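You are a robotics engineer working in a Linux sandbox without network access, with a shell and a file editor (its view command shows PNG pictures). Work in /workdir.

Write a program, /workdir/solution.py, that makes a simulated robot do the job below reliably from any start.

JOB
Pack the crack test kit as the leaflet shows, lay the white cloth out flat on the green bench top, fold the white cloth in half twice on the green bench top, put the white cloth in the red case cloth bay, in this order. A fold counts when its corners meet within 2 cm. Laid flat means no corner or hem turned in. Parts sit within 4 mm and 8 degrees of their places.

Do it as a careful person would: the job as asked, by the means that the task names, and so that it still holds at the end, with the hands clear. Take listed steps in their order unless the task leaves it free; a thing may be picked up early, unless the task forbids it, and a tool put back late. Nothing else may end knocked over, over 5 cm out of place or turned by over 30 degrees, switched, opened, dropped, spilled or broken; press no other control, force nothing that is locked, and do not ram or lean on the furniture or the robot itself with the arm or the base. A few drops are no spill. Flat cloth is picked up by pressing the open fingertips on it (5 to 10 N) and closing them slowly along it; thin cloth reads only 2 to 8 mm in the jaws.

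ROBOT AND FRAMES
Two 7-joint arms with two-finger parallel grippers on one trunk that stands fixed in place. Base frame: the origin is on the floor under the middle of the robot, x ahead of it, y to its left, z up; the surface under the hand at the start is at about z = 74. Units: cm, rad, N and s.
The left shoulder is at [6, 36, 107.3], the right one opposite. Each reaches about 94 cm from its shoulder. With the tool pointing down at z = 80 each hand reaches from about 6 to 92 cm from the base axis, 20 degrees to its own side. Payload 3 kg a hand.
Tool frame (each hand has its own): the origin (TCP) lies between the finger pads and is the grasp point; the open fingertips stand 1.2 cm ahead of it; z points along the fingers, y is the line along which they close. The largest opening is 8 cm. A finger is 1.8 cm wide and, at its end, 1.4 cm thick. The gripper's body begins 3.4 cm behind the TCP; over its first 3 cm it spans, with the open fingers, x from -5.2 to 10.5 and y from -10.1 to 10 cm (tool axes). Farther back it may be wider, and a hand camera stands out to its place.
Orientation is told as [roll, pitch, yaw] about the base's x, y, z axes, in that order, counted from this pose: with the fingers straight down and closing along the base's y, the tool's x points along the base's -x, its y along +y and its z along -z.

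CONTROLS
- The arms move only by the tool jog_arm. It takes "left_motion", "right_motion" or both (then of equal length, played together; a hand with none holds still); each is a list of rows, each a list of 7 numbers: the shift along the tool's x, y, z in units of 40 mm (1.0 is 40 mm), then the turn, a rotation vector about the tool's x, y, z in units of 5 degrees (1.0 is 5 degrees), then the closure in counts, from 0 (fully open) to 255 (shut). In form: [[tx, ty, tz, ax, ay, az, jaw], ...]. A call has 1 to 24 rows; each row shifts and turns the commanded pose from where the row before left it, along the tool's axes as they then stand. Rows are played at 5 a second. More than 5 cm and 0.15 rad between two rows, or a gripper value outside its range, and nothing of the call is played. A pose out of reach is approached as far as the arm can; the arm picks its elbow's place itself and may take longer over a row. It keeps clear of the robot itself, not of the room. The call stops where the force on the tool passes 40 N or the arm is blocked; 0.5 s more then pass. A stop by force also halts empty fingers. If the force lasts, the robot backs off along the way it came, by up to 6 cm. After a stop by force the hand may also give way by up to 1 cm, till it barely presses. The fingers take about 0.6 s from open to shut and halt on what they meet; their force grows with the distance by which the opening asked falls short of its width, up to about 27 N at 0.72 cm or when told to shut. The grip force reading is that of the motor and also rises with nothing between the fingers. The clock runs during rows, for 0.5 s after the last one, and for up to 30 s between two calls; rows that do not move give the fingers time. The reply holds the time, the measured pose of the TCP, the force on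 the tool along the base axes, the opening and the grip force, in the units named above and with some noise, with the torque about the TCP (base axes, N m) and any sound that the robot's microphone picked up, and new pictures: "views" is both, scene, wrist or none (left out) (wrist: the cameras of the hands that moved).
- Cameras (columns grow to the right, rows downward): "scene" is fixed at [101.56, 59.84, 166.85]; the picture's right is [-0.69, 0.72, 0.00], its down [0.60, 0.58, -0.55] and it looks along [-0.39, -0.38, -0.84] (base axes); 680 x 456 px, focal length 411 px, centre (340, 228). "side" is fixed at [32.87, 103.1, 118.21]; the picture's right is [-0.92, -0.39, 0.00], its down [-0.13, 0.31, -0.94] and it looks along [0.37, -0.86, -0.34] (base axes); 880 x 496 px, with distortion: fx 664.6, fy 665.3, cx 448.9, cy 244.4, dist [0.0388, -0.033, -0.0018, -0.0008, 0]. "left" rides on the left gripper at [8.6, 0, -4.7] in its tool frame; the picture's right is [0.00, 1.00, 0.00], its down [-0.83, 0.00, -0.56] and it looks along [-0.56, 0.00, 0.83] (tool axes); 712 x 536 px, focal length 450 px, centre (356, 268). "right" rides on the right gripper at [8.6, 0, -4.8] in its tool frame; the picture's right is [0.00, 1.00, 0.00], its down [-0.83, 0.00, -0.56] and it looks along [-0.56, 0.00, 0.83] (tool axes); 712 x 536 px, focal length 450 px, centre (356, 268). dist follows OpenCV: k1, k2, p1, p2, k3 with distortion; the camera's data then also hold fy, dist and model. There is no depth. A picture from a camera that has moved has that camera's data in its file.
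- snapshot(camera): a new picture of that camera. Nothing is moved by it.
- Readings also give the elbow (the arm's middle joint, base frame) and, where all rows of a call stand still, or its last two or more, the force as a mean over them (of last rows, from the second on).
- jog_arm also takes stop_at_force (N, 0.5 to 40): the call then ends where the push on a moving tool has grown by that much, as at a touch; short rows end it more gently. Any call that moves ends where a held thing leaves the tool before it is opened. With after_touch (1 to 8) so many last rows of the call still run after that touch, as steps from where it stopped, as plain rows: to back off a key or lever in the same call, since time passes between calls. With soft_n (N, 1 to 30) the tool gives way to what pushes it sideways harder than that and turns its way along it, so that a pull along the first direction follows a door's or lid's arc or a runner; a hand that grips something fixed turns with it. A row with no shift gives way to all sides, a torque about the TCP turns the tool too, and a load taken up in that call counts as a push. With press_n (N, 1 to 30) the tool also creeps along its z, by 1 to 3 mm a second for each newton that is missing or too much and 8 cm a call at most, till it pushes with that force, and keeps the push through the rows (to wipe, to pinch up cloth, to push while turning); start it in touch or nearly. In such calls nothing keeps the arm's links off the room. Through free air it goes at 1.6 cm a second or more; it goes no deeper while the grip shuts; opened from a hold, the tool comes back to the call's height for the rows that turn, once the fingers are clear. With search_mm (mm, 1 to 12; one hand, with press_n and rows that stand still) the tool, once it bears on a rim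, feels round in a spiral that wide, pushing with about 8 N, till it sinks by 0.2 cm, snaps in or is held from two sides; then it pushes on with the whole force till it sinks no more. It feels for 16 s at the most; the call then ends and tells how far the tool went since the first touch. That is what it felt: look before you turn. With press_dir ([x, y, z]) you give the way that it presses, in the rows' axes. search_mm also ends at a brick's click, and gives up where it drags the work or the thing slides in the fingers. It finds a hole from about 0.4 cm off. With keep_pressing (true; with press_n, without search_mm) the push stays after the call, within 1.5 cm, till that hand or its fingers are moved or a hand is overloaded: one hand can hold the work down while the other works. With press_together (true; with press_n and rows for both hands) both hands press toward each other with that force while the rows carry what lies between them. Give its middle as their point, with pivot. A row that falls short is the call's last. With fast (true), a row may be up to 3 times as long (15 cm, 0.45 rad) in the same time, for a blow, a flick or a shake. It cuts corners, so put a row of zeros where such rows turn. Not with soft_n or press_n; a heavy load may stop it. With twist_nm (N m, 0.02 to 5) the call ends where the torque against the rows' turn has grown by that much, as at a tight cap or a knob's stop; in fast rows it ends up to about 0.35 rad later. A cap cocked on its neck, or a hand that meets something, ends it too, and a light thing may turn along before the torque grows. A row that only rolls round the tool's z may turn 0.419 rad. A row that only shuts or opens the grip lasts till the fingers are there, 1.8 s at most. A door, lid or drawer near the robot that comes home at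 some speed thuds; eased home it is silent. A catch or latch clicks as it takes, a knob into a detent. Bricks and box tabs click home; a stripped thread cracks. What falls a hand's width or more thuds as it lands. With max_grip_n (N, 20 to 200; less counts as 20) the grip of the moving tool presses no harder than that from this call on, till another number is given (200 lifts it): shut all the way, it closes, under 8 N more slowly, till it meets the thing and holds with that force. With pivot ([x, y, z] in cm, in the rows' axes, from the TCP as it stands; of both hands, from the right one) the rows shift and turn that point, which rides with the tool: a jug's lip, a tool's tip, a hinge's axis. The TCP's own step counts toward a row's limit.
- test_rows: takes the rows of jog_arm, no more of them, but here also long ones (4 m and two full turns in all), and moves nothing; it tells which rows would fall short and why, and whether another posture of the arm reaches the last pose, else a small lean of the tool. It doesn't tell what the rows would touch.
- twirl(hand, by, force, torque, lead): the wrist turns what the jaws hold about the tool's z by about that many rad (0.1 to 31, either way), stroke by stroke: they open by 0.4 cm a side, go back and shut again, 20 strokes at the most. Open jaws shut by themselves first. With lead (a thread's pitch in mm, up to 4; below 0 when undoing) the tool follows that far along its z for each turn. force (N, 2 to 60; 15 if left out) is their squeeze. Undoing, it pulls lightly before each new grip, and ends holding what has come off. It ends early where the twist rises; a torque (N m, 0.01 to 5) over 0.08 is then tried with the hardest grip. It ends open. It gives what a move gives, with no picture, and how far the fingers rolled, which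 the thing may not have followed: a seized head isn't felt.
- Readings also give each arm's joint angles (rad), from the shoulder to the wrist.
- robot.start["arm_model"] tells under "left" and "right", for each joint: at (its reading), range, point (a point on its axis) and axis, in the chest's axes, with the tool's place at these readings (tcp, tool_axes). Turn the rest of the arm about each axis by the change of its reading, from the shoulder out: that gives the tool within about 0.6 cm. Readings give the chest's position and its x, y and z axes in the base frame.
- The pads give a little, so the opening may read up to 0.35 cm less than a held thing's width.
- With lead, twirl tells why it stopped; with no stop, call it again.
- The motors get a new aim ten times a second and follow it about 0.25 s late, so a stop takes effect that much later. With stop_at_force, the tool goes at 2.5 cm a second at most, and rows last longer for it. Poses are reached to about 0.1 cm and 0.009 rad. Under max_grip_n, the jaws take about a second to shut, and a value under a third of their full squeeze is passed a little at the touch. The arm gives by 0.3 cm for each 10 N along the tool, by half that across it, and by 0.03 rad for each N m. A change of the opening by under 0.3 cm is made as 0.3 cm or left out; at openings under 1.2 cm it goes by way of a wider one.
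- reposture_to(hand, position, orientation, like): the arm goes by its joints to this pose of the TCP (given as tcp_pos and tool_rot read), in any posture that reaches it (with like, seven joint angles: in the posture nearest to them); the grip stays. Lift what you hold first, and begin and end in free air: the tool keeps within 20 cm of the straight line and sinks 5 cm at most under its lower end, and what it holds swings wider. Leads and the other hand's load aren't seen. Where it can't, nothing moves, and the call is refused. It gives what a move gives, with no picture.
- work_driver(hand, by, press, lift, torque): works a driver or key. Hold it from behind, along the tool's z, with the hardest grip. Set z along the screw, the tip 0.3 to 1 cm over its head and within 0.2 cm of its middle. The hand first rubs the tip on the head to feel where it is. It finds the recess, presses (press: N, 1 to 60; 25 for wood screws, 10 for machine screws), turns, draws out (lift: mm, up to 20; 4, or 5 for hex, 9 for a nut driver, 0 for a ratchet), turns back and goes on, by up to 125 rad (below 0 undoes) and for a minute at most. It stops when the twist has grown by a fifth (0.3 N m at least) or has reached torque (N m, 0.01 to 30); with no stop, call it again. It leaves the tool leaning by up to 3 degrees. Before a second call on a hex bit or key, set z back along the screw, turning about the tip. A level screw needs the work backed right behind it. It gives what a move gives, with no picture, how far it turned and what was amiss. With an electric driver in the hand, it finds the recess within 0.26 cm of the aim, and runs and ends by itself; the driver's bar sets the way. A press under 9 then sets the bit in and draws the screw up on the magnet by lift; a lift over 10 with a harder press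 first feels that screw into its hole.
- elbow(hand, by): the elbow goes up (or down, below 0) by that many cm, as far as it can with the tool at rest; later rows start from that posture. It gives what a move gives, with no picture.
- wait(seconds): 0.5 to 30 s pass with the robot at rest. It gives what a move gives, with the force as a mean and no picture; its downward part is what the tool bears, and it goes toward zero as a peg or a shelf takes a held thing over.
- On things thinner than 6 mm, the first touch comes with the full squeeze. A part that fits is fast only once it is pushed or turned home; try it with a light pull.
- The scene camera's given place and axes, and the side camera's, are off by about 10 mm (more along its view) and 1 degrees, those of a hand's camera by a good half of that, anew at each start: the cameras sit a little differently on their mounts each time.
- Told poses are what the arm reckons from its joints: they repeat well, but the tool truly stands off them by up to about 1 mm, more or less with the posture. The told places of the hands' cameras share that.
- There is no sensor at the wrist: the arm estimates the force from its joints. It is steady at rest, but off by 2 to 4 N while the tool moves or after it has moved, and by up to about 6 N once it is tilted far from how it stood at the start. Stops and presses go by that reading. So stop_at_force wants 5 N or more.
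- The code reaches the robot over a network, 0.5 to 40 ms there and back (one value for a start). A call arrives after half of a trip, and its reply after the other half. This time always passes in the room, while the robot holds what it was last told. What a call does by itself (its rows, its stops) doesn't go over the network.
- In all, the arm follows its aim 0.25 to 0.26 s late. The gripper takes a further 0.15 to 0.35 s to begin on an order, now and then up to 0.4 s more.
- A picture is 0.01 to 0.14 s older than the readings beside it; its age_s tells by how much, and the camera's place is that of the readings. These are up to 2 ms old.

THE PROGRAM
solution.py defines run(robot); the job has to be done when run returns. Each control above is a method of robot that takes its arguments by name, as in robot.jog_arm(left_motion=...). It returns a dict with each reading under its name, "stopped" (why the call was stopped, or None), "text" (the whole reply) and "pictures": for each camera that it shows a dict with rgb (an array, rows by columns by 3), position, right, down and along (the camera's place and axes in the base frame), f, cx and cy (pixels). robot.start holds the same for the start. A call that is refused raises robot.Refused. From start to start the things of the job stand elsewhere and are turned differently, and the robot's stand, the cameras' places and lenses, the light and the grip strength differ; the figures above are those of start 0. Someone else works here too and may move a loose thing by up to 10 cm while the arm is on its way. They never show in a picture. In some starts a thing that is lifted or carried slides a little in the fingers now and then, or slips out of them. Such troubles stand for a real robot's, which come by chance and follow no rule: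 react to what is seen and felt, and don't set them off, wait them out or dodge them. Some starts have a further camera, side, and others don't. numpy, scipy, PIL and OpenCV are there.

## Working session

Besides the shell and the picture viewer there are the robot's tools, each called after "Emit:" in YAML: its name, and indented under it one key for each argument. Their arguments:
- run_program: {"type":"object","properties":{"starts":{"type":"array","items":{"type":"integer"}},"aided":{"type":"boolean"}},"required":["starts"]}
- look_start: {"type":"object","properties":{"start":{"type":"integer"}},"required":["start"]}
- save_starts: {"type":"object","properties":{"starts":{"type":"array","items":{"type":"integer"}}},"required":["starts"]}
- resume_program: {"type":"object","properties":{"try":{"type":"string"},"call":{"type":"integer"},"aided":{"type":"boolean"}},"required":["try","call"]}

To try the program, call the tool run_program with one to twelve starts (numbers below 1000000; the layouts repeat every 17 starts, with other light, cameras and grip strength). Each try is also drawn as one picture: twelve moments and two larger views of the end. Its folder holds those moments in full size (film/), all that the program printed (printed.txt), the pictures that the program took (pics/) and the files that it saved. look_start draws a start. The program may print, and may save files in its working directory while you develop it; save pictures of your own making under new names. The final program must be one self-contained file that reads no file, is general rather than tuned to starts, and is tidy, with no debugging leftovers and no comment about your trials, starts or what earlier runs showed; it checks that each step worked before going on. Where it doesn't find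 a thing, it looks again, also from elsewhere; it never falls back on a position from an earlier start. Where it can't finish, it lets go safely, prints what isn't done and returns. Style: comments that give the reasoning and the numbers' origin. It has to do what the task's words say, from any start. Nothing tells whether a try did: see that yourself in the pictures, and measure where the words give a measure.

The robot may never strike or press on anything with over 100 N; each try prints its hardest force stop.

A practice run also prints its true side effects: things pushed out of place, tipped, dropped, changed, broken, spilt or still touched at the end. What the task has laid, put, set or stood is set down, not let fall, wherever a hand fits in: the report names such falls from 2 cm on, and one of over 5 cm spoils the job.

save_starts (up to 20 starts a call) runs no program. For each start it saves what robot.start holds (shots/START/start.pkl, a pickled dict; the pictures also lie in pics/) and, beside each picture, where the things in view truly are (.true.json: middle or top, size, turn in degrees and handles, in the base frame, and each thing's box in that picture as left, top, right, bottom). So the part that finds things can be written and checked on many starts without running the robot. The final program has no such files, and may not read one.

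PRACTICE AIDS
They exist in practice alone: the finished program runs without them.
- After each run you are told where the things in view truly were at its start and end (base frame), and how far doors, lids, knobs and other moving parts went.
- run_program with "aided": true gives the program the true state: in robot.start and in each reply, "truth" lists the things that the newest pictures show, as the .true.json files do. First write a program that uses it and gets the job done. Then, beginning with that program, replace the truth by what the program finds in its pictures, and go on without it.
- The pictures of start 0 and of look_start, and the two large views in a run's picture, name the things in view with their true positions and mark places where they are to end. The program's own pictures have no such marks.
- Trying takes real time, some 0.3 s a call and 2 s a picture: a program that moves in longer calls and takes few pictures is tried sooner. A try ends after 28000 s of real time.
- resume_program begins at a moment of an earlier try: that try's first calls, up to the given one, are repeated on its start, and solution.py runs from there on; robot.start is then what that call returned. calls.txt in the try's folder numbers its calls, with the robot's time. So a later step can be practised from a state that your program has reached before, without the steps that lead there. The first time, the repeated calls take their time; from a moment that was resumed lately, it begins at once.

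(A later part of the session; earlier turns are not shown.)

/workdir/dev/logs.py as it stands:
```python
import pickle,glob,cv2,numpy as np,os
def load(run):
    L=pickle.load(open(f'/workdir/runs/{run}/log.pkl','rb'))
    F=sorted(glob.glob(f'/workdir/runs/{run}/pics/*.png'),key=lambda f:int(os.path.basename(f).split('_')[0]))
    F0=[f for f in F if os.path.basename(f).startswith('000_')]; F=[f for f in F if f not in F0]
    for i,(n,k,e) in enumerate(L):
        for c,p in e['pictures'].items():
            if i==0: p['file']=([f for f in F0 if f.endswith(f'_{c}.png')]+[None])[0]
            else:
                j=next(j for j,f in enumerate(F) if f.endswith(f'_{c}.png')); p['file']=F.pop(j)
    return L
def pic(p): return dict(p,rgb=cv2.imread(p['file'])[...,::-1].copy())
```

```bash
cd /workdir; cat > /tmp/k2.py <<'E'
import sys; sys.path.insert(0,'/workdir/dev')
from logs import *
for r in ['058_start87','059_start87','052_start2']:
    try: L=load(r)
    except Exception as e: print(r,e); continue
    print(r)
    for i,(n,k,e) in enumerate(L):
        for t in e.get('truth') or []:
            if t['name'].endswith('cloth'): print(i,n,np.round(t.get('own_corners'),1).tolist(),e.get('left_tcp_pos'),e.get('right_tcp_pos'))
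E
python3 /tmp/k2.py; ls runs/058_start87 runs/058_start87/pics | head -40; cat dev/x1.py | head -60; cat dev/t2.py | head -60
```

```text
058_start87
0 start [[47.9, -15.7, 74.1], [85.0, -18.5, 74.4], [85.9, -18.2, 74.1], [48.4, -16.8, 74.1]] [36.02, 52.06, 110.04] [64.96, -8.7, 109.5]
1 jog_arm [[47.9, -15.7, 74.1], [85.0, -18.5, 74.4], [85.9, -18.2, 74.1], [48.4, -16.8, 74.1]] [36.02, 52.04, 110.04] [65.15, -8.02, 109.48]
2 snapshot [[47.9, -15.7, 74.1], [85.0, -18.5, 74.4], [85.9, -18.2, 74.1], [48.4, -16.8, 74.1]] None None
3 jog_arm [[47.9, -15.7, 74.1], [85.0, -18.5, 74.4], [85.9, -18.2, 74.1], [48.4, -16.8, 74.1]] [36.02, 52.04, 110.04] [50.39, -15.86, 88.05]
4 jog_arm [[47.9, -15.7, 74.1], [85.0, -18.5, 74.4], [85.9, -18.2, 74.1], [48.4, -16.8, 74.1]] [51.31, -0.58, 87.93] [50.39, -15.84, 88.07]
5 snapshot [[47.9, -15.7, 74.1], [85.0, -18.5, 74.4], [85.9, -18.2, 74.1], [48.4, -16.8, 74.1]] None None
6 snapshot [[47.9, -15.7, 74.1], [85.0, -18.5, 74.4], [85.9, -18.2, 74.1], [48.4, -16.8, 74.1]] None None
7 jog_arm [[47.9, -15.7, 74.1], [85.0, -18.5, 74.4], [85.9, -18.2, 74.1], [48.4, -16.8, 74.1]] [52.16, -0.16, 77.97] [50.84, -15.35, 77.96]
8 jog_arm [[47.9, -15.7, 74.1], [85.0, -18.5, 74.4], [85.9, -18.2, 74.1], [48.4, -16.8, 74.1]] [52.15, -0.14, 76.16] [50.78, -15.45, 76.15]
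9 jog_arm [[47.9, -15.4, 74.1], [85.0, -18.5, 74.4], [85.9, -18.2, 74.1], [48.5, -16.6, 74.0]] [52.3, -0.46, 75.59] [50.96, -15.18, 75.59]
10 jog_arm [[49.3, -15.3, 74.1], [82.8, -19.2, 74.3], [83.7, -18.9, 74.1], [49.7, -16.4, 74.1]] [52.31, -0.67, 75.61] [51.1, -14.98, 75.6]
11 jog_arm [[49.8, -15.5, 74.3], [82.6, -19.3, 74.3], [83.5, -19.0, 74.1], [49.8, -15.6, 74.1]] [52.14, -0.49, 76.7] [50.9, -15.12, 76.85]
12 snapshot [[49.8, -15.4, 74.3], [82.6, -19.3, 74.3], [83.5, -19.0, 74.1], [49.8, -15.6, 74.1]] None None
13 snapshot [[49.8, -15.5, 74.3], [82.6, -19.3, 74.3], [83.5, -19.0, 74.1], [49.8, -15.6, 74.1]] None None
14 jog_arm [[33.0, -15.9, 89.2], [56.2, -19.1, 74.3], [57.7, -18.8, 74.1], [33.3, -16.3, 88.5]] [34.39, -0.63, 91.38] [34.52, -15.53, 91.52]
15 snapshot [[33.0, -15.9, 89.2], [56.2, -19.1, 74.3], [57.7, -18.8, 74.1], [33.3, -16.3, 88.5]] None None
16 jog_arm [[48.6, -16.0, 79.5], [56.3, -19.1, 74.3], [57.7, -18.8, 74.1], [48.3, -16.4, 79.0]] [50.4, -0.52, 81.49] [50.45, -15.55, 81.5]
17 snapshot [[48.6, -16.0, 79.4], [56.3, -19.1, 74.3], [57.7, -18.8, 74.1], [48.4, -16.4, 79.0]] None None
18 snapshot [[48.6, -16.0, 79.4], [56.3, -19.1, 74.3], [57.7, -18.8, 74.1], [48.4, -16.4, 79.0]] None None
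19 jog_arm [[49.7, -16.9, 74.8], [56.3, -19.1, 74.3], [57.7, -18.8, 74.1], [49.3, -17.3, 74.5]] [52.35, -1.46, 76.61] [51.64, -16.51, 76.58]
20 snapshot [[49.7, -16.9, 74.8], [56.3, -19.1, 74.3], [57.7, -18.8, 74.1], [49.3, -17.3, 74.5]] None None
21 snapshot [[49.7, -16.9, 74.8], [56.3, -19.1, 74.3], [57.7, -18.8, 74.1], [49.3, -17.3, 74.5]] None None
22 jog_arm [[47.2, -17.1, 75.8], [56.1, -19.2, 74.3], [57.6, -18.9, 74.1], [48.0, -17.7, 74.7]] [49.95, -1.32, 77.87] [49.28, -16.46, 77.87]
23 snapshot [[47.2, -17.1, 75.8], [56.1, -19.2, 74.3], [57.6, -18.9, 74.1], [48.0, -17.7, 74.7]] None None
24 snapshot [[47.2, -17.1, 75.8], [56.1, -19.2, 74.3], [57.6, -18.9, 74.1], [48.0, -17.7, 74.7]] None None
25 jog_arm [[47.3, -17.2, 75.7], [56.3, -19.2, 74.3], [57.8, -18.9, 74.1], [48.0, -17.7, 74.7]] [54.94, -1.54, 77.79] [54.18, -16.78, 77.85]
26 snapshot [[47.3, -17.2, 75.7], [56.3, -19.2, 74.3], [57.8, -18.9, 74.1], [48.0, -17.7, 74.7]] None None
27 snapshot [[47.3, -17.2, 75.7], [56.3, -19.2, 74.3], [57.8, -18.9, 74.1], [48.0, -17.7, 74.7]] None None
28 jog_arm [[47.3, -17.2, 75.7], [56.3, -19.2, 74.3], [57.8, -18.9, 74.1], [48.0, -17.7, 74.7]] [54.98, -1.5, 87.97] [54.21, -16.75, 88.06]
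29 jog_arm [[47.3, -17.2, 75.7], [56.3, -19.2, 74.3], [57.8, -18.9, 74.1], [48.0, -17.7, 74.7]] [36.28, 52.22, 109.93] [54.2, -16.69, 88.03]
30 jog_arm [[47.3, -17.2, 75.7], [56.3, -19.2, 74.3], [57.8, -18.9, 74.1], [48.0, -17.7, 74.7]] [36.31, 52.2, 109.94] [51.85, -8.78, 101.23]
31 snapshot [[47.3, -17.2, 75.7], [56.3, -19.2, 74.3], [57.8, -18.9, 74.1], [48.0, -17.7, 74.7]] None None
059_start87
0 start [[47.9, -15.7, 74.1], [85.0, -18.5, 74.4], [85.9, -18.2, 74.1], [48.4, -16.8, 74.1]] [36.02, 52.06, 110.04] [64.96, -8.7, 109.5]
1 jog_arm [[47.9, -15.7, 74.1], [85.0, -18.5, 74.4], [85.9, -18.2, 74.1], [48.4, -16.8, 74.1]] [36.02, 52.05, 110.04] [65.14, -8.0, 109.52]
2 snapshot [[47.9, -15.7, 74.1], [85.0, -18.5, 74.4], [85.9, -18.2, 74.1], [48.4, -16.8, 74.1]] None None
3 jog_arm [[47.9, -15.7, 74.1], [85.0, -18.5, 74.4], [85.9, -18.2, 74.1], [48.4, -16.8, 74.1]] [36.03, 52.04, 110.03] [50.42, -15.86, 87.99]
4 jog_arm [[47.9, -15.7, 74.1], [85.0, -18.5, 74.4], [85.9, -18.2, 74.1], [48.4, -16.8, 74.1]] [51.25, -0.61, 87.94] [50.4, -15.86, 88.03]
5 snapshot [[47.9, -15.7, 74.1], [85.0, -18.5, 74.4], [85.9, -18.2, 74.1], [48.4, -16.8, 74.1]] None None
6 snapshot [[47.9, -15.7, 74.1], [85.0, -18.5, 74.4], [85.9, -18.2, 74.1], [48.4, -16.8, 74.1]] None None
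7 jog_arm [[47.9, -15.7, 74.1], [85.0, -18.5, 74.4], [85.9, -18.2, 74.1], [48.4, -16.8, 74.1]] [52.27, -0.01, 77.9] [50.84, -15.31, 77.94]
8 jog_arm [[47.9, -15.7, 74.1], [85.0, -18.5, 74.4], [85.9, -18.2, 74.1], [48.4, -16.8, 74.1]] [52.38, -0.04, 76.08] [50.83, -15.34, 76.11]
9 jog_arm [[48.0, -15.4, 74.1], [85.0, -18.5, 74.4], [85.9, -18.2, 74.1], [48.6, -16.5, 74.0]] [52.47, -0.38, 75.57] [51.02, -15.08, 75.6]
10 jog_arm [[49.3, -15.4, 74.1], [82.5, -20.1, 74.4], [83.4, -19.8, 74.1], [49.8, -16.4, 74.0]] [52.48, -0.57, 75.58] [51.02, -14.98, 75.65]
11 jog_arm [[49.9, -15.5, 74.2], [82.4, -20.1, 74.3], [83.3, -19.8, 74.1], [49.8, -15.8, 74.1]] [52.37, -0.33, 76.8] [50.78, -15.02, 76.88]
12 snapshot [[49.9, -15.5, 74.2], [82.4, -20.1, 74.3], [83.3, -19.8, 74.1], [49.8, -15.8, 74.1]] None None
13 snapshot [[49.9, -15.5, 74.2], [82.4, -20.1, 74.3], [83.3, -19.8, 74.1], [49.8, -15.8, 74.1]] None None
14 jog_arm [[34.4, -16.0, 88.9], [59.1, -16.8, 74.3], [60.4, -16.4, 74.1], [34.4, -16.6, 88.6]] [35.65, -0.57, 91.59] [35.55, -15.5, 91.51]
15 jog_arm [[45.4, -16.0, 83.2], [59.1, -16.8, 74.3], [60.4, -16.4, 74.1], [45.5, -16.6, 82.9]] [46.08, -0.53, 86.0] [46.02, -15.51, 86.02]
16 snapshot [[45.4, -16.0, 83.2], [59.1, -16.8, 74.3], [60.4, -16.4, 74.1], [45.5, -16.6, 82.9]] None None
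17 snapshot [[45.3, -16.0, 83.2], [59.1, -16.8, 74.3], [60.4, -16.4, 74.1], [45.5, -16.6, 82.9]] None None
18 test_rows [[45.3, -16.0, 83.2], [59.1, -16.8, 74.3], [60.4, -16.4, 74.1], [45.5, -16.6, 82.9]] None None
19 jog_arm [[48.7, -15.0, 78.5], [59.1, -16.8, 74.3], [60.4, -16.4, 74.1], [48.5, -15.6, 78.1]] [51.85, 0.31, 80.35] [51.02, -14.63, 80.3]
20 snapshot [[48.7, -15.0, 78.5], [59.1, -16.8, 74.3], [60.4, -16.4, 74.1], [48.5, -15.6, 78.1]] None None
21 snapshot [[48.7, -15.0, 78.5], [59.1, -16.8, 74.3], [60.4, -16.4, 74.1], [48.5, -15.6, 78.1]] None None
22 jog_arm [[48.5, -14.9, 76.0], [59.1, -16.8, 74.3], [60.4, -16.4, 74.1], [46.8, -15.4, 74.7]] [49.98, 0.39, 82.32] [49.11, -14.58, 82.26]
23 snapshot [[48.5, -14.9, 76.0], [59.1, -16.8, 74.3], [60.4, -16.4, 74.1], [46.8, -15.4, 74.7]] None None
24 snapshot [[48.5, -14.9, 76.0], [59.1, -16.8, 74.3], [60.4, -16.4, 74.1], [46.8, -15.4, 74.7]] None None
25 jog_arm [[48.5, -14.9, 76.0], [59.1, -16.8, 74.3], [60.4, -16.4, 74.1], [46.8, -15.4, 74.7]] [54.97, 0.11, 82.31] [54.16, -14.84, 82.23]
26 snapshot [[48.5, -14.9, 76.0], [59.1, -16.8, 74.3], [60.4, -16.4, 74.1], [46.8, -15.4, 74.7]] None None
27 snapshot [[48.5, -14.9, 76.0], [59.1, -16.8, 74.3], [60.4, -16.4, 74.1], [46.8, -15.4, 74.7]] None None
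28 jog_arm [[48.5, -14.9, 76.0], [59.1, -16.8, 74.3], [60.4, -16.4, 74.1], [46.8, -15.4, 74.7]] [50.02, 0.32, 84.22] [49.21, -14.55, 84.21]
29 snapshot [[48.5, -14.9, 76.0], [59.1, -16.8, 74.3], [60.4, -16.4, 74.1], [46.8, -15.4, 74.7]] None None
30 snapshot [[48.5, -14.9, 76.0], [59.1, -16.8, 74.3], [60.4, -16.4, 74.1], [46.8, -15.4, 74.7]] None None
31 jog_arm [[48.5, -14.9, 76.0], [59.1, -16.7, 74.2], [60.4, -16.3, 74.1], [46.8, -15.3, 74.7]] [50.89, 0.28, 76.93] [50.04, -14.58, 76.92]
32 jog_arm [[53.5, -15.8, 75.7], [59.7, -17.9, 74.2], [61.0, -17.7, 74.1], [52.2, -15.3, 74.7]] [57.9, -0.03, 77.0] [57.07, -14.96, 76.94]
33 snapshot [[53.5, -15.8, 75.7], [59.7, -17.9, 74.2], [61.0, -17.7, 74.1], [52.2, -15.3, 74.7]] None None
34 snapshot [[53.5, -15.8, 75.8], [59.7, -17.9, 74.2], [61.0, -17.7, 74.1], [52.2, -15.3, 74.7]] None None
35 jog_arm [[61.6, -16.8, 75.5], [64.8, -18.7, 74.3], [66.1, -18.4, 74.1], [59.5, -16.3, 74.7]] [65.68, -0.5, 77.02] [64.94, -15.3, 76.96]
36 snapshot [[61.6, -16.8, 75.5], [64.8, -18.7, 74.3], [66.1, -18.4, 74.1], [59.6, -16.3, 74.7]] None None
37 jog_arm [[61.5, -16.9, 75.4], [64.7, -18.8, 74.3], [66.1, -18.4, 74.1], [58.5, -16.8, 74.7]] [65.72, -0.45, 88.0] [64.93, -15.27, 87.94]
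38 jog_arm [[61.5, -16.9, 75.4], [64.7, -18.8, 74.3], [66.1, -18.4, 74.1], [58.5, -16.8, 74.7]] [35.95, 52.01, 109.91] [64.9, -15.27, 88.01]
39 jog_arm [[61.5, -16.9, 75.4], [64.7, -18.8, 74.3], [66.1, -18.4, 74.1], [58.5, -16.8, 74.7]] [35.99, 52.03, 109.91] [54.74, -6.92, 101.28]
40 snapshot [[61.5, -16.9, 75.4], [64.7, -18.8, 74.3], [66.1, -18.4, 74.1], [58.5, -16.8, 74.7]] None None
052_start2
0 start [[42.3, -19.0, 74.3], [75.8, -19.5, 76.5], [75.3, -19.6, 76.2], [41.7, -18.6, 74.1]] [74.83, -2.86, 78.89] [74.52, -17.99, 78.94]
1 snapshot [[42.3, -19.0, 74.3], [75.8, -19.5, 76.5], [75.3, -19.6, 76.2], [41.7, -18.6, 74.1]] None None
2 jog_arm [[42.3, -19.0, 74.3], [65.6, -19.4, 83.4], [64.9, -19.5, 83.1], [41.7, -18.6, 74.1]] [64.24, -2.87, 85.95] [64.36, -18.09, 86.04]
3 jog_arm [[42.3, -19.0, 74.3], [49.2, -19.3, 75.8], [48.9, -19.5, 75.3], [41.7, -18.6, 74.1]] [46.89, -2.79, 77.56] [46.96, -18.05, 77.7]
4 jog_arm [[42.3, -19.0, 74.3], [49.8, -18.8, 77.1], [50.0, -18.9, 76.5], [41.7, -18.6, 74.1]] [46.88, -2.79, 77.56] [46.96, -18.05, 77.7]
5 snapshot [[42.3, -19.0, 74.3], [49.8, -18.8, 77.1], [50.0, -18.9, 76.5], [41.7, -18.6, 74.1]] None None
6 jog_arm [[42.3, -19.1, 74.3], [44.0, -19.2, 77.7], [48.0, -18.9, 77.0], [41.7, -18.8, 74.1]] [47.22, -2.76, 77.89] [47.38, -18.08, 77.96]
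7 jog_arm [[42.3, -19.2, 74.3], [43.9, -19.0, 77.6], [47.9, -18.9, 77.0], [41.7, -18.8, 74.1]] [47.26, -2.77, 77.42] [47.32, -18.07, 76.72]
8 snapshot [[42.3, -19.2, 74.3], [43.9, -19.0, 77.6], [47.9, -18.9, 77.0], [41.7, -18.8, 74.1]] None None
9 snapshot [[42.3, -19.2, 74.3], [43.9, -19.0, 77.6], [47.9, -18.9, 77.0], [41.7, -18.8, 74.1]] None None
10 jog_arm [[42.2, -19.1, 74.2], [42.2, -19.9, 74.4], [46.8, -18.7, 77.8], [41.6, -18.8, 74.1]] [43.27, -2.78, 77.4] [43.31, -18.07, 76.73]
11 snapshot [[42.2, -19.1, 74.2], [42.2, -19.9, 74.4], [46.8, -18.7, 77.8], [41.6, -18.8, 74.1]] None None
12 snapshot [[42.2, -19.1, 74.2], [42.2, -19.9, 74.4], [46.7, -18.7, 77.8], [41.6, -18.8, 74.1]] None None
13 jog_arm [[42.2, -19.1, 74.2], [42.2, -19.9, 74.3], [43.0, -19.7, 75.7], [41.6, -18.8, 74.1]] [40.3, -2.75, 77.41] [40.34, -18.12, 76.72]
14 snapshot [[42.2, -19.1, 74.2], [42.2, -19.9, 74.3], [43.0, -19.7, 75.7], [41.6, -18.8, 74.1]] None None
15 snapshot [[42.2, -19.1, 74.2], [42.2, -19.9, 74.3], [43.0, -19.7, 75.7], [41.6, -18.8, 74.1]] None None
16 jog_arm [[42.2, -19.1, 74.2], [42.2, -19.9, 74.3], [43.0, -19.7, 75.7], [41.6, -18.8, 74.1]] [36.3, -2.76, 77.44] [36.31, -18.07, 76.75]
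17 snapshot [[42.2, -19.1, 74.2], [42.2, -19.9, 74.3], [43.0, -19.7, 75.7], [41.6, -18.8, 74.1]] None None
18 snapshot [[42.2, -19.1, 74.2], [42.2, -19.9, 74.3], [43.0, -19.7, 75.7], [41.6, -18.8, 74.1]] None None
19 jog_arm [[42.2, -19.1, 74.2], [42.2, -19.9, 74.3], [43.0, -19.7, 75.7], [41.6, -18.8, 74.1]] [36.21, -2.73, 87.88] [36.28, -18.07, 87.99]
20 jog_arm [[42.2, -19.1, 74.2], [42.2, -19.9, 74.3], [43.0, -19.7, 75.7], [41.6, -18.8, 74.1]] [36.03, 52.06, 109.91] [36.31, -18.02, 88.0]
21 jog_arm [[42.2, -19.1, 74.2], [42.2, -19.9, 74.3], [43.0, -19.7, 75.7], [41.6, -18.8, 74.1]] [36.04, 52.06, 110.02] [36.08, -52.08, 109.99]
22 reposture_to [[42.2, -19.1, 74.2], [42.2, -19.9, 74.3], [43.0, -19.7, 75.7], [41.6, -18.8, 74.1]] [36.04, 52.07, 110.02] [36.01, -52.01, 109.96]
23 jog_arm [[42.2, -19.1, 74.2], [42.2, -19.9, 74.3], [43.0, -19.7, 75.7], [41.6, -18.8, 74.1]] [36.02, 52.08, 110.03] [55.77, -10.52, 99.19]
24 snapshot [[42.2, -19.1, 74.2], [42.2, -19.9, 74.3], [43.0, -19.7, 75.7], [41.6, -18.8, 74.1]] None None
25 snapshot [[42.2, -19.1, 74.2], [42.2, -19.9, 74.3], [43.0, -19.7, 75.7], [41.6, -18.8, 74.1]] None None
runs/058_start87:
calls.txt
film
film.png
log.pkl
notes.txt
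pics
printed.txt
solution.py

runs/058_start87/pics:
238_right.json
238_right.png
242_left.json
242_left.png
243_right.json
243_right.png
249_left.json
249_left.png
250_right.json
250_right.png
252_right.json
252_right.png
254_left.json
254_left.png
255_right.json
255_right.png
257_left.json
257_left.png
258_right.json
258_right.png
261_left.json
261_left.png
262_right.json
262_right.png
264_left.json
264_left.png
265_right.json
265_right.png
269_right.json
@logged
def run(robot):
    w = setup(robot, *S87); A = w.arms; GAP, F = 7.85, 20
    c = truth(A, 'right')[:, :2]; u = unit(c[1] + c[2] - c[0] - c[3]); a = bearing_of(u); v = left_of(u)
    mid = c.mean(0) + 9.25 * v
    poses = opened(facing(mid, TOUCH_Z, SPAN, a, 0.0, SPLAY, reach=level_reach), GAP)
    for h in reversed(HANDS): w.travel(h, poses[h].at_height(HOVER_Z))
    peek(w, 'hover', HANDS)
    print(pinch(w, poses, F)); peek(w, 'pinched', HANDS); note('widths', *map(A.width, HANDS))
    edge, y = w.near_edge, mid[1]
    carry(w, [facing(mid, 96, SPAN, a, 0, SPLAY)], 2.0); peek(w, 'hanging', HANDS)
    way = [facing(np.array([edge + x, y]), z, SPAN, 0, lean, SPLAY) for x, z, lean in ((-1.7, 96, -0.4), (-1.7, 83, -0.4), (3.8, 77.7, -0.4), (14, 77.3, -0.4), (24, 77.3, -0.4), (27, 77.6, -0.4), (29, 79.6, -0.4))]
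    carry(w, way[:1], 2.0); carry(w, way[1:2], 1.5); note_cloth('low')
    carry(w, way[2:5], 1.5); peek(w, 'laid', HANDS)
    A.play(paths([opened(p, 2.6) for p in (way[4], way[4], way[5], way[6])]), step=0.8); peek(w, 'released')
    withdraw(w, HANDS)
    s = see_cloth(w, near=np.array([edge + 18, y]), distance=36); note_cloth('end'); print(s.misfit(0, 18.5, 18.5))
import random
RND = None
def choose(robot):
    global RND
    RND = r = random.Random(int(robot.start['pictures']['left']['rgb'].astype(np.int64).sum()))
    bay = [(4.2, 3.4, 10), (5.4, 4.6, 10), (5.4, 4.6, 16), (4.2, 3.4, 16)]; r.shuffle(bay)
    VAR.update({'bay': bay, 'h': r.choice([6, 8.5, 11])})
    LOG.note('VAR', VAR); LOG.line = 'h%.1f' % VAR['h']; LOG.cap = 800
def fold_to_square(w, sheet, errors):
    place, angle, arms = folding_place(w), math.pi / 2, w.arms
    conds = [(i, f, s) for i in (1.7, 3.6) for f in (13, 20) for s in (1.0, 0.4)]; RND.shuffle(conds); n = 0
    for _ in range(10):
        corners, angle = sheet.quad(angle)
        middle = corners.mean(0)
        if abs(angle) > 0.2 or np.linalg.norm(middle - place) > 3:
            slide(w, sheet, "right", Pose(at(middle, TOUCH_Z), angle + math.pi / 2), place - middle, -angle)
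            middle, angle = place, 0.0
        else:
            inside, force, VAR['speed'] = conds.pop(); fold = Fold((1.9, inside), 7.85, force, 0.2 if inside < 2 else 0.28)
            note('COND', inside, force, VAR['speed']); c = corners_now()[1]
            short_ = min(np.linalg.norm(c[0] - c[1]), np.linalg.norm(c[2] - c[3])) < 35.8
            if pinch_middle_line(w, sheet, angle, fold, errors):
                n += 1; last = n == 4 or short_; base = {h: arms.aim[h] for h in HANDS}
                for h in (6, 8.5, 11):
                    if last or h <= VAR['h']:
                        arms.play({k: [q.at_height(TOUCH_Z + h)] * 3 for k, q in base.items()}, step=1.0)
                        peek(w, 'lift%g' % h, HANDS if h == VAR['h'] or last else ['left'])
                if last:
                    VAR['speed'] = 1.0
                    return lay_doubled(w, fold, place[1])
                arms.play({k: [q.at_height(TOUCH_Z + 0.8)] for k, q in base.items()}, step=0.7); peek(w, 'lowered', ['left'])
                unpinch(w, {k: q.at_height(TOUCH_Z).but(gap=8.0) for k, q in base.items()})
        sheet = see_cloth(w, near=middle, distance=44); note_cloth('restored')
    raise Mishap("the second fold was not pinched")
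after('fold_to_square', lambda s, *a: (cl('square'), s.misfit(0, 18.5, 18.5)))
def stow_cloth(w):
    flat = lay_flat(w); first, second = stripe_errors(flat)
    put_in_bay(w, fold_to_square(w, fold_to_strip(w, flat, first), second))
```

```bash
cd /workdir; cat dev/x_util.py; tail -42 runs/058_start87/solution.py; cut -c1-220 runs/064_start143/notes.txt | tail -42; cat dev/m2_room.py | sed -n 1,112p
```

```text
np.set_printoptions(precision=1, suppress=True, linewidth=200)
def truth(A, cam=None):
    if cam: LOG.snapshot(camera=cam)
    return np.array(LOG.T['white cloth']['own_corners'])
def say(A, tag, cam=None):
    c = truth(A, cam); t = LOG.T['white cloth']
    print(len(LOG.log) - 1, tag, 'w', A.width('left'), A.width('right'), 'g', round(A.reply['left_grip_force']), round(A.reply['right_grip_force']), ' '.join(x + str(v) for x, v in zip('ABCD', c)), t['lies_open'], t['top_z'], (A.reply['stopped'] or '')[:90]); return c
def bare(robot, cx, cy):
    w = Workplace(robot); w.case = Case(np.array([cx, cy]), 0.0); w.near_edge = cx - 21.3; w.unknown = []
    w.pockets = dict(zip(('white can', 'red can', 'blue can'), Case.CAN_POCKETS), **Case.SMALL_POCKETS)
    w.parts = {k.name: w.home(k) for k in KINDS}
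    w.leaflet = [Column(w.case.xy((30, 4)), BENCH_Z + 26.5, (10.0, 22.0))]
    return w
def touch(w, poses, force):
    A = w.arms
    for h in reversed(HANDS):
        if h in poses and np.linalg.norm(A.aim[h].p[:2] - poses[h].p[:2]) > 6: w.travel(h, poses[h].at_height(HOVER_Z))
    A.play({h: [q.at_height(TOUCH_Z + 2.6)] for h, q in poses.items()})
    A.play({h: [q.at_height(TOUCH_Z + 0.6)] for h, q in poses.items()}, step=0.7)
    A.play({h: [A.aim[h]] * 13 for h in poses}, press_n=force)
def shut(w, hands, force, to=0.0):
    A = w.arms
    for _ in range(3):
        g0 = max(A.aim[h].gap for h in hands); gaps = list(np.arange(g0 - 0.5, max(to, 1.2) + 0.2, -1.0)) + [to] * (2 if to == 0 else 1)
        s = A.play({h: [A.aim[h].but(gap=min(g, A.aim[h].gap)) for g in gaps] for h in hands}, press_n=force)
        if not s or '40 N' in s: return s
        for h in hands: A.aim[h] = A.aim[h].but(gap=A.width(h))
def old_unpinch(w, poses):
    A = w.arms
    A.play({h: [q.at_height(TOUCH_Z + .2).but(gap=0.0)] for h, q in poses.items()}, step=0.7)
    A.play({h: [A.aim[h].but(gap=s * q.gap) for s in (0, 0, 0, 0, 0, 0.5, 1)] for h, q in poses.items()}, press_n=7)
    A.play({h: [A.aim[h].at_height(79)] for h in poses})
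def drag(w, hand, pose, shift, turn):
    A = w.arms; w.park(OTHER[hand]); touch(w, {hand: pose}, 6); s = A.aim[hand]
    A.move(hand, s.but(p=s.p + at(shift, 0), yaw=s.yaw + turn), step=1.0, turn=0.1, press_n=6); withdraw(w, [hand])
def align_strip(w, to):
    """A,B on top; A,D near. Turns the strip along x, crease on the left"""
    A = w.arms; c = truth(A, 'right')[:, :2]; u = unit(c[1] + c[2] - c[0] - c[3]); mid = c.mean(0) + 9.25 * left_of(u); a = bearing_of(u)
    drag(w, 'right', Pose(at(mid, TOUCH_Z), a + math.pi / 2), to - mid, -a)
    w.look_at('right', to, 44, 0.0); return say(A, 'aligned', 'right')
def end_poses(c, far, d, gap, lean=0.0, z=TOUCH_Z, ins=(1.7, 1.7)):
    c = c[:, :2]; u = unit(c[1] + c[2] - c[0] - c[3]); v = left_of(u); way = 1 if far else -1
    pair = c[[1, 2]] if far else c[[0, 3]]
    end = pair.mean(0); mid = end + (18.5 - ins[0] + ins[1]) / 2 * v - way * d * u
    return {h: q.but(gap=gap) for h, q in facing(mid, z, 18.5 - sum(ins), bearing_of(u), -way * lean).items()}, mid, bearing_of(u)

VAR = {}
def note(*a): LOG.note(*a); print(LOG.notes[-1])
def note_cloth(tag):
    t = LOG.T.get('white cloth') or {}; c = np.array(t.get('own_corners', np.zeros((4, 3))))
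    print(len(LOG.log) - 1, tag, ' '.join(x + str(v) for x, v in zip('ABCD', c)), t.get('top_z'), 'max %.2f' % max(np.linalg.norm(a - b) for a in c for b in c))
def peek(w, tag, hands=('right',)):
    for h in hands: LOG.snapshot(camera=h)
    note_cloth(tag)
SETUPS = {(53, -16): (55.48, 30.09, [-0.4035,0.4145,0.1043,0.0006,0.0043,-0.0045], [0.3432,0.2456,0.3825,-0.0021,-0.0031,0.0002])}
def setup(robot, cx, cy, L, R):
    w = bare(robot, cx, cy); w.cameras['left'].mount = np.array(L); w.cameras['right'].mount = np.array(R); return w
S87 = (55.48, 30.09, [-0.4035,0.4145,0.1043,0.0006,0.0043,-0.0045], [0.3432,0.2456,0.3825,-0.0021,-0.0031,0.0002])
S99 = (45.44, 34.97, [-0.0038,-0.5558,0.1919,0.0007,-0.0045,0.0017], [0.0238,-0.3383,-0.3573,0.0067,-0.0085,0.0044])
S90 = (55.55, 35.15, [-0.2866,0.2935,-0.8333,0.0025,-0.0032,-0.0119], [-0.0714,0.1231,0.7066,0.0111,0.0006,-0.0038])
        if not s or '40 N' in s: return s
        for h in hands: A.aim[h] = A.aim[h].but(gap=A.width(h))
def old_unpinch(w, poses):
    A = w.arms
    A.play({h: [q.at_height(TOUCH_Z + .2).but(gap=0.0)] for h, q in poses.items()}, step=0.7)
    A.play({h: [A.aim[h].but(gap=s * q.gap) for s in (0, 0, 0, 0, 0, 0.5, 1)] for h, q in poses.items()}, press_n=7)
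    A.play({h: [A.aim[h].at_height(79)] for h in poses})
def drag(w, hand, pose, shift, turn):
    A = w.arms; w.park(OTHER[hand]); touch(w, {hand: pose}, 6); s = A.aim[hand]
    A.move(hand, s.but(p=s.p + at(shift, 0), yaw=s.yaw + turn), step=1.0, turn=0.1, press_n=6); withdraw(w, [hand])
def align_strip(w, to):
    """A,B on top; A,D near. Turns the strip along x, crease on the left"""
    A = w.arms; c = truth(A, 'right')[:, :2]; u = unit(c[1] + c[2] - c[0] - c[3]); mid = c.mean(0) + 9.25 * left_of(u); a = bearing_of(u)
    drag(w, 'right', Pose(at(mid, TOUCH_Z), a + math.pi / 2), to - mid, -a)
    w.look_at('right', to, 44, 0.0); return say(A, 'aligned', 'right')
def end_poses(c, far, d, gap, lean=0.0, z=TOUCH_Z, ins=(1.7, 1.7)):
    c = c[:, :2]; u = unit(c[1] + c[2] - c[0] - c[3]); v = left_of(u); way = 1 if far else -1
    pair = c[[1, 2]] if far else c[[0, 3]]
    end = pair.mean(0); mid = end + (18.5 - ins[0] + ins[1]) / 2 * v - way * d * u
    return {h: q.but(gap=gap) for h, q in facing(mid, z, 18.5 - sum(ins), bearing_of(u), -way * lean).items()}, mid, bearing_of(u)

VAR = {}
def note(*a): LOG.note(*a); print(LOG.notes[-1])
def note_cloth(tag):
    t = LOG.T.get('white cloth') or {}; c = np.array(t.get('own_corners', np.zeros((4, 3))))
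    print(len(LOG.log) - 1, tag, ' '.join(x + str(v) for x, v in zip('ABCD', c)), t.get('top_z'), 'max %.2f' % max(np.linalg.norm(a - b) for a in c for b in c))
def peek(w, tag, hands=('right',)):
    for h in hands: LOG.snapshot(camera=h)
    note_cloth(tag)
SETUPS = {(53, -16): (55.48, 30.09, [-0.4035,0.4145,0.1043,0.0006,0.0043,-0.0045], [0.3432,0.2456,0.3825,-0.0021,-0.0031,0.0002])}
def setup(robot, cx, cy, L, R):
    w = bare(robot, cx, cy); w.cameras['left'].mount = np.array(L); w.cameras['right'].mount = np.array(R); return w
S87 = (55.48, 30.09, [-0.4035,0.4145,0.1043,0.0006,0.0043,-0.0045], [0.3432,0.2456,0.3825,-0.0021,-0.0031,0.0002])
S99 = (45.44, 34.97, [-0.0038,-0.5558,0.1919,0.0007,-0.0045,0.0017], [0.0238,-0.3383,-0.3573,0.0067,-0.0085,0.0044])
S90 = (55.55, 35.15, [-0.2866,0.2935,-0.8333,0.0025,-0.0032,-0.0119], [-0.0714,0.1231,0.7066,0.0111,0.0006,-0.0038])

@logged
def run(robot):
    w = setup(robot, *S87); VAR.update(outer=0.6, span=4.8, force=20, over=0.0)
    sheet = see_cloth(w, near=np.array([66.0, -8.0]), distance=44)
    q = sheet.quad; sheet.quad = lambda a: q(0.0)
    s = fold_to_square(w, sheet); note_cloth('end'); print(s.misfit(0, 18.5, 18.5))
[173 324s] laying_place  -> (34.00 -19.01)
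[175 333s] STOP stopped in row 8 (right hand): the force on the tool changed by as much as was asked; the commanded pose now lies on the row's line, as far along as the tool got
[175 333s] span 32.65 32.35 34.00
[187 362s] CLOTH seen 1.00 [[35.4, -0.5, 74.1], [37.2, -37.4, 74.1], [74.1, -35.8, 74.2], [72.2, 1.8, 74.1]] 1.00 74.70
[187 362s] Sheet.misfit  -> (0.17 0.30 0.43)
[187 362s] is_flat  -> True
[187 362s] CLOTH flat 1.00 [[35.4, -0.5, 74.1], [37.2, -37.4, 74.1], [74.1, -35.8, 74.2], [72.2, 1.8, 74.1]] 1.00 74.70
[187 362s] blue_hems  -> (0.09 -0.11 -0.12 0.09)
[191 370s] Sheet.stripe  -> 0.30
[191 370s] Sheet.stripe  -> 0.45
[191 370s] CLOTH before 52.6 [[35.4, -0.5, 74.1], [37.2, -37.4, 74.1], [74.1, -35.8, 74.2], [72.2, 1.8, 74.1]] 1.00 74.70
[191 370s] aims [54.44 -5.63 75.5 ] [ 55.46 -31.9   75.5 ]
[196 381s] pinch  -> ()
[198 381s] CLOTH pinched 49.8 [[37.5, -0.2, 74.1], [39.2, -37.3, 74.1], [71.9, -36.2, 74.2], [70.5, 1.4, 74.1]] 0.89 77.40
[198 381s] widths 0.20 0.20
[198 381s] pinch_middle_line  -> True
[200 386s] CLOTH hanging 36.7 [[28.9, -1.4, 76.8], [27.9, -37.2, 77.3], [30.6, -38.1, 77.3], [29.2, -2.0, 76.8]] 0.12 95.30
[207 407s] CLOTH strip 0.4/0.7 [[45.1, -0.6, 74.1], [45.2, -37.8, 74.3], [45.8, -38.2, 74.1], [44.8, -0.9, 74.1]] 0.52 75.40
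[207 407s] Sheet.misfit  -> (-0.05 1.20 0.79)
[207 407s] folding_place  -> [56.5, -13.01]
[214 421s] slide (right P[54.0, -19.2, 75.5] y0.01 t0.00 r0.00 g8.0 ([2.49, 6.15] 1.56)) -> None
[216 424s] second -0.42 0.14
[220 433s] Sheet.stripe  -> 0.15
[220 433s] Sheet.stripe  -> 0.35
[220 433s] CLOTH before 37.7 [[37.5, -20.9, 74.1], [74.7, -22.8, 74.3], [75.2, -22.3, 74.1], [37.8, -21.2, 74.1]] 0.52 75.40
[220 433s] aims [57.17 -5.38 75.5 ] [ 56.52 -20.31  75.5 ]
[226 447s] CLOTH shut 31.1 [[41.4, -21.6, 74.1], [71.9, -22.5, 74.2], [72.5, -21.9, 74.1], [41.5, -21.8, 74.1]] 0.42 77.20
[227 448s] pinch  -> ()
[229 448s] CLOTH pinched 31.6 [[41.2, -21.7, 74.1], [72.2, -22.1, 74.2], [72.8, -21.5, 74.1], [41.4, -21.9, 74.1]] 0.42 78.60
[229 448s] widths 0.36 0.45
[229 448s] pinch_middle_line  -> True
[231 454s] CLOTH hanging 3.7 [[29.7, -22.9, 79.5], [31.0, -20.6, 78.2], [30.4, -19.3, 77.2], [30.2, -22.4, 78.9]] 0.08 97.10
[238 474s] CLOTH square 4.0 [[47.1, -23.0, 74.2], [46.5, -20.7, 74.1], [45.5, -19.3, 74.2], [46.5, -22.6, 74.1]] 0.27 77.30
[238 474s] Sheet.misfit  -> (0.19 3.04 1.57)
[245 487s] slide (right P[55.5, -13.0, 75.8] y-0.07 t0.00 r0.00 g8.0 ([-8.26, 0.07] 1.63)) -> None
[248 495s] CLOTH turned 4.0 [[57.8, -21.1, 74.2], [55.6, -21.7, 74.1], [54.2, -22.8, 74.2], [57.5, -21.6, 74.1]] 0.27 77.30
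[255 507s] pinch  -> ()
[256 507s] CLOTH bay pinch 4.0 [[57.9, -19.4, 74.2], [55.7, -20.1, 74.1], [54.4, -21.3, 74.2], [57.5, -19.9, 74.1]] 0.25 78.30
[256 507s] width 0.32 4.20 10
[259 516s] CLOTH bay landed 3.5 [[60.3, 21.0, 74.6], [58.4, 19.6, 74.5], [57.3, 19.2, 74.7], [59.9, 20.9, 74.5]] 0.26 78.40
[265 523s] CLOTH bay 3.5 [[60.3, 21.0, 74.6], [58.4, 19.6, 74.5], [57.3, 19.2, 74.7], [59.9, 20.9, 74.5]] 0.27 77.30
[265 523s] Sheet.misfit  -> (0.42 2.34 2.27)


# ---------------------------------------------------------------- reach and clearance

@dataclass(frozen=True)
class Column:
    """An obstacle that stands on the bench: a box with rounded corners, up to the height top."""
    middle: np.ndarray
    top: float
    half: tuple = (0.0, 0.0)
    radius: float = 0.0
    yaw: float = 0.0

    def distance(self, points):
        local = np.abs((points[..., :2] - self.middle) @ turn_z(self.yaw)[:2, :2]) - self.half
        beside = np.linalg.norm(np.maximum(local, 0), axis=-1) + np.minimum(local.max(-1), 0) - self.radius
        above = points[..., 2] - self.top
        return np.hypot(np.maximum(beside, 0), np.maximum(above, 0)) + np.minimum(np.maximum(beside, above), 0)


def lattice(*axes):
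    return np.stack(np.meshgrid(*axes, indexing="ij"), -1).reshape(-1, len(axes))


# The rigid part of the hand in the tool frame: body, connector, camera with its bracket.
HAND_POINTS = np.vstack([lattice([-1.7, 1.7], np.linspace(-10.3, 10.3, 11), [-3.4]),
                         lattice([-2.4, 2.4], np.linspace(-10.3, 10.3, 11), [-5.5, -9.5]),
                         lattice([-3.2, 3.2], np.linspace(-10.0, 10.0, 7), [-13.0]),
                         lattice([-5.2, -3.6], [-1.5, 0.0, 1.5], [-4.0, -6.3, -8.6]),
                         lattice([7.4, 9.2, 11.1], [-2.1, 0.0, 2.1], [-4.7, -6.7, -8.8]),
                         lattice([4.8], [-2.0, 2.0], [-7.0])])


def finger_points(gap):
    section = np.array([[0.0, 1.2], [1.4, 1.2], [1.4, -0.3], [2.0, -1.5], [2.6, -2.7]])
    return np.array([[x, side * (gap / 2 + y), z] for x in (-0.9, 0.9) for side in (-1, 1) for y, z in section])


def dot(a, b):
    return (a * b).sum(-1)


class Postures:
    """How an arm stands, elbow up, for each of a list of tool poses (link lengths from arm_model)."""

    def __init__(self, hand, poses):
        p, yaw, tilt, roll = (np.array(v) for v in zip(*((q.p, q.yaw, q.tilt, q.roll) for q in poses)))
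        self.p, self.axes, self.gap = p, Pose(p, yaw, tilt, roll).axes, max(q.gap for q in poses)
        fingers = self.axes[..., 2]
        flange = p - 20.7 * fingers
        wrist = flange + 8.8 * unit(SHOULDER[hand] - flange)
        for _ in range(3):
            span = np.linalg.norm(wrist - SHOULDER[hand], axis=-1)
            line = unit(wrist - SHOULDER[hand])
            left = unit(np.cross(UP, line))
            # Upper arm (32.7) and forearm (39.3) form a triangle; the forearm's axis is 0.21 rad steeper.
            drop = np.arccos(np.clip((39.3 ** 2 + span ** 2 - 32.7 ** 2) / (78.6 * span), -1, 1))[:, None] + 0.21
            forearm = np.cos(drop) * line - np.sin(drop) * np.cross(line, left)
            hinge = np.cross(forearm, fingers)
            # The wrist's hinge is square to forearm and fingers. It stays level when they are in line.
            level = np.abs(dot(fingers, left)) < 0.15
            across = unit(np.where(level[:, None], left - dot(left, fingers)[:, None] * fingers, hinge))
            wrist = flange - 8.8 * np.cross(fingers, across)
        twist = yaw + wrap(np.arctan2(-dot(across, self.axes[..., 0]), dot(across, self.axes[..., 1])) - yaw)
        twist *= 1 if hand == "left" else -1
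        bend = np.arctan2(dot(hinge, across), dot(forearm, fingers))
        # Margins in cm (a rad counts 10): elbow stretched or folded, the last joint's ends, wrist bent
        # too far either way, and a hinge that stands on end.
        self.elbow_spare = np.minimum(71.3 - span, span - 27.0)
        self.spare = np.min([self.elbow_spare, 10 * (1.9 - twist), 10 * (twist + 3.45), 10 * (2.25 - bend),
                             10 * (bend - np.where(level, -0.3, 0.3)), 10 * dot(across, left) - 2], axis=0)
        # Balls that cover the wrist, its housing (13 cm to the arm's left) and the forearm.
        back, side, self.radii = np.array([(0, 0, 5.6), (0, 4, 5.3), (0, 8.5, 5.0), (7, 8, 4.2), (14, 7, 4.0),
                                           (20, 3, 5.5), (27, 0, 6.0)]).T
        self.balls = wrist[:, None] - back[:, None] * forearm[:, None] + side[:, None] * across[:, None]

    def clearance(self, columns, load=None):
        """The least distance of the arm, and of a load's points (tool frame), from the obstacles.
        These are solid down to the bench, so a clear pose can also be reached straight from above."""
        local = np.vstack([HAND_POINTS, finger_points(self.gap)] + ([] if load is None else [load]))
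        points = np.concatenate([self.p[:, None] + local @ self.axes.transpose(0, 2, 1), self.balls], 1)
        radii = np.r_[np.zeros(len(local)), self.radii]
        over_bench = points[:, :len(HAND_POINTS), 2].min(1) - BENCH_Z
        return np.min([over_bench] + [(column.distance(points) - radii).min(1) for column in columns], axis=0)


def between(a, b):
    count = math.ceil(max(np.linalg.norm(b.p - a.p) / 2.0, abs(b.yaw - a.yaw) / 0.2, abs(b.tilt - a.tilt) / 0.2, 1))
    return [a.toward(b, i / count) for i in range(count + 1)]


def route(hand, start, goal, columns, load=None, margin=1.5):
    """Up, across and down: the lowest way that clears everything by the margin."""
    options = []
    for z in np.arange(min(start.p[2], goal.p[2]), max(start.p[2], goal.p[2], 120.0) + 1, 1.5):
        ends = [q.at_height(max(z, q.p[2])) for q in (start, goal)]
        options.append((Postures(hand, between(*ends)).clearance(columns, load).min(), ends))
        if options[-1][0] >= margin:
            break
    return max(options, key=lambda option: option[0])[1] + [goal]


CAMERA_PLACE = np.array([8.6, 0.0, -4.75])
CAMERA_AXIS = np.array([-0.556, 0.0, 0.831])
CAMERA_SLANT = 0.59


def looking(hand, xy, distance, yaw):
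    """The pose from which the hand's camera sees xy in its middle, as steeply as the arm allows."""
    poses = [Pose(np.zeros(3), yaw, slant - CAMERA_SLANT) for slant in sorted(np.arange(-0.4, 0.91, 0.05), key=abs)]
    poses = [q.but(p=at(xy, BENCH_Z) - q.axes @ (CAMERA_PLACE + distance * CAMERA_AXIS)) for q in poses]
    return poses[np.argmax(np.minimum(Postures(hand, poses).spare, 1.0))]
```

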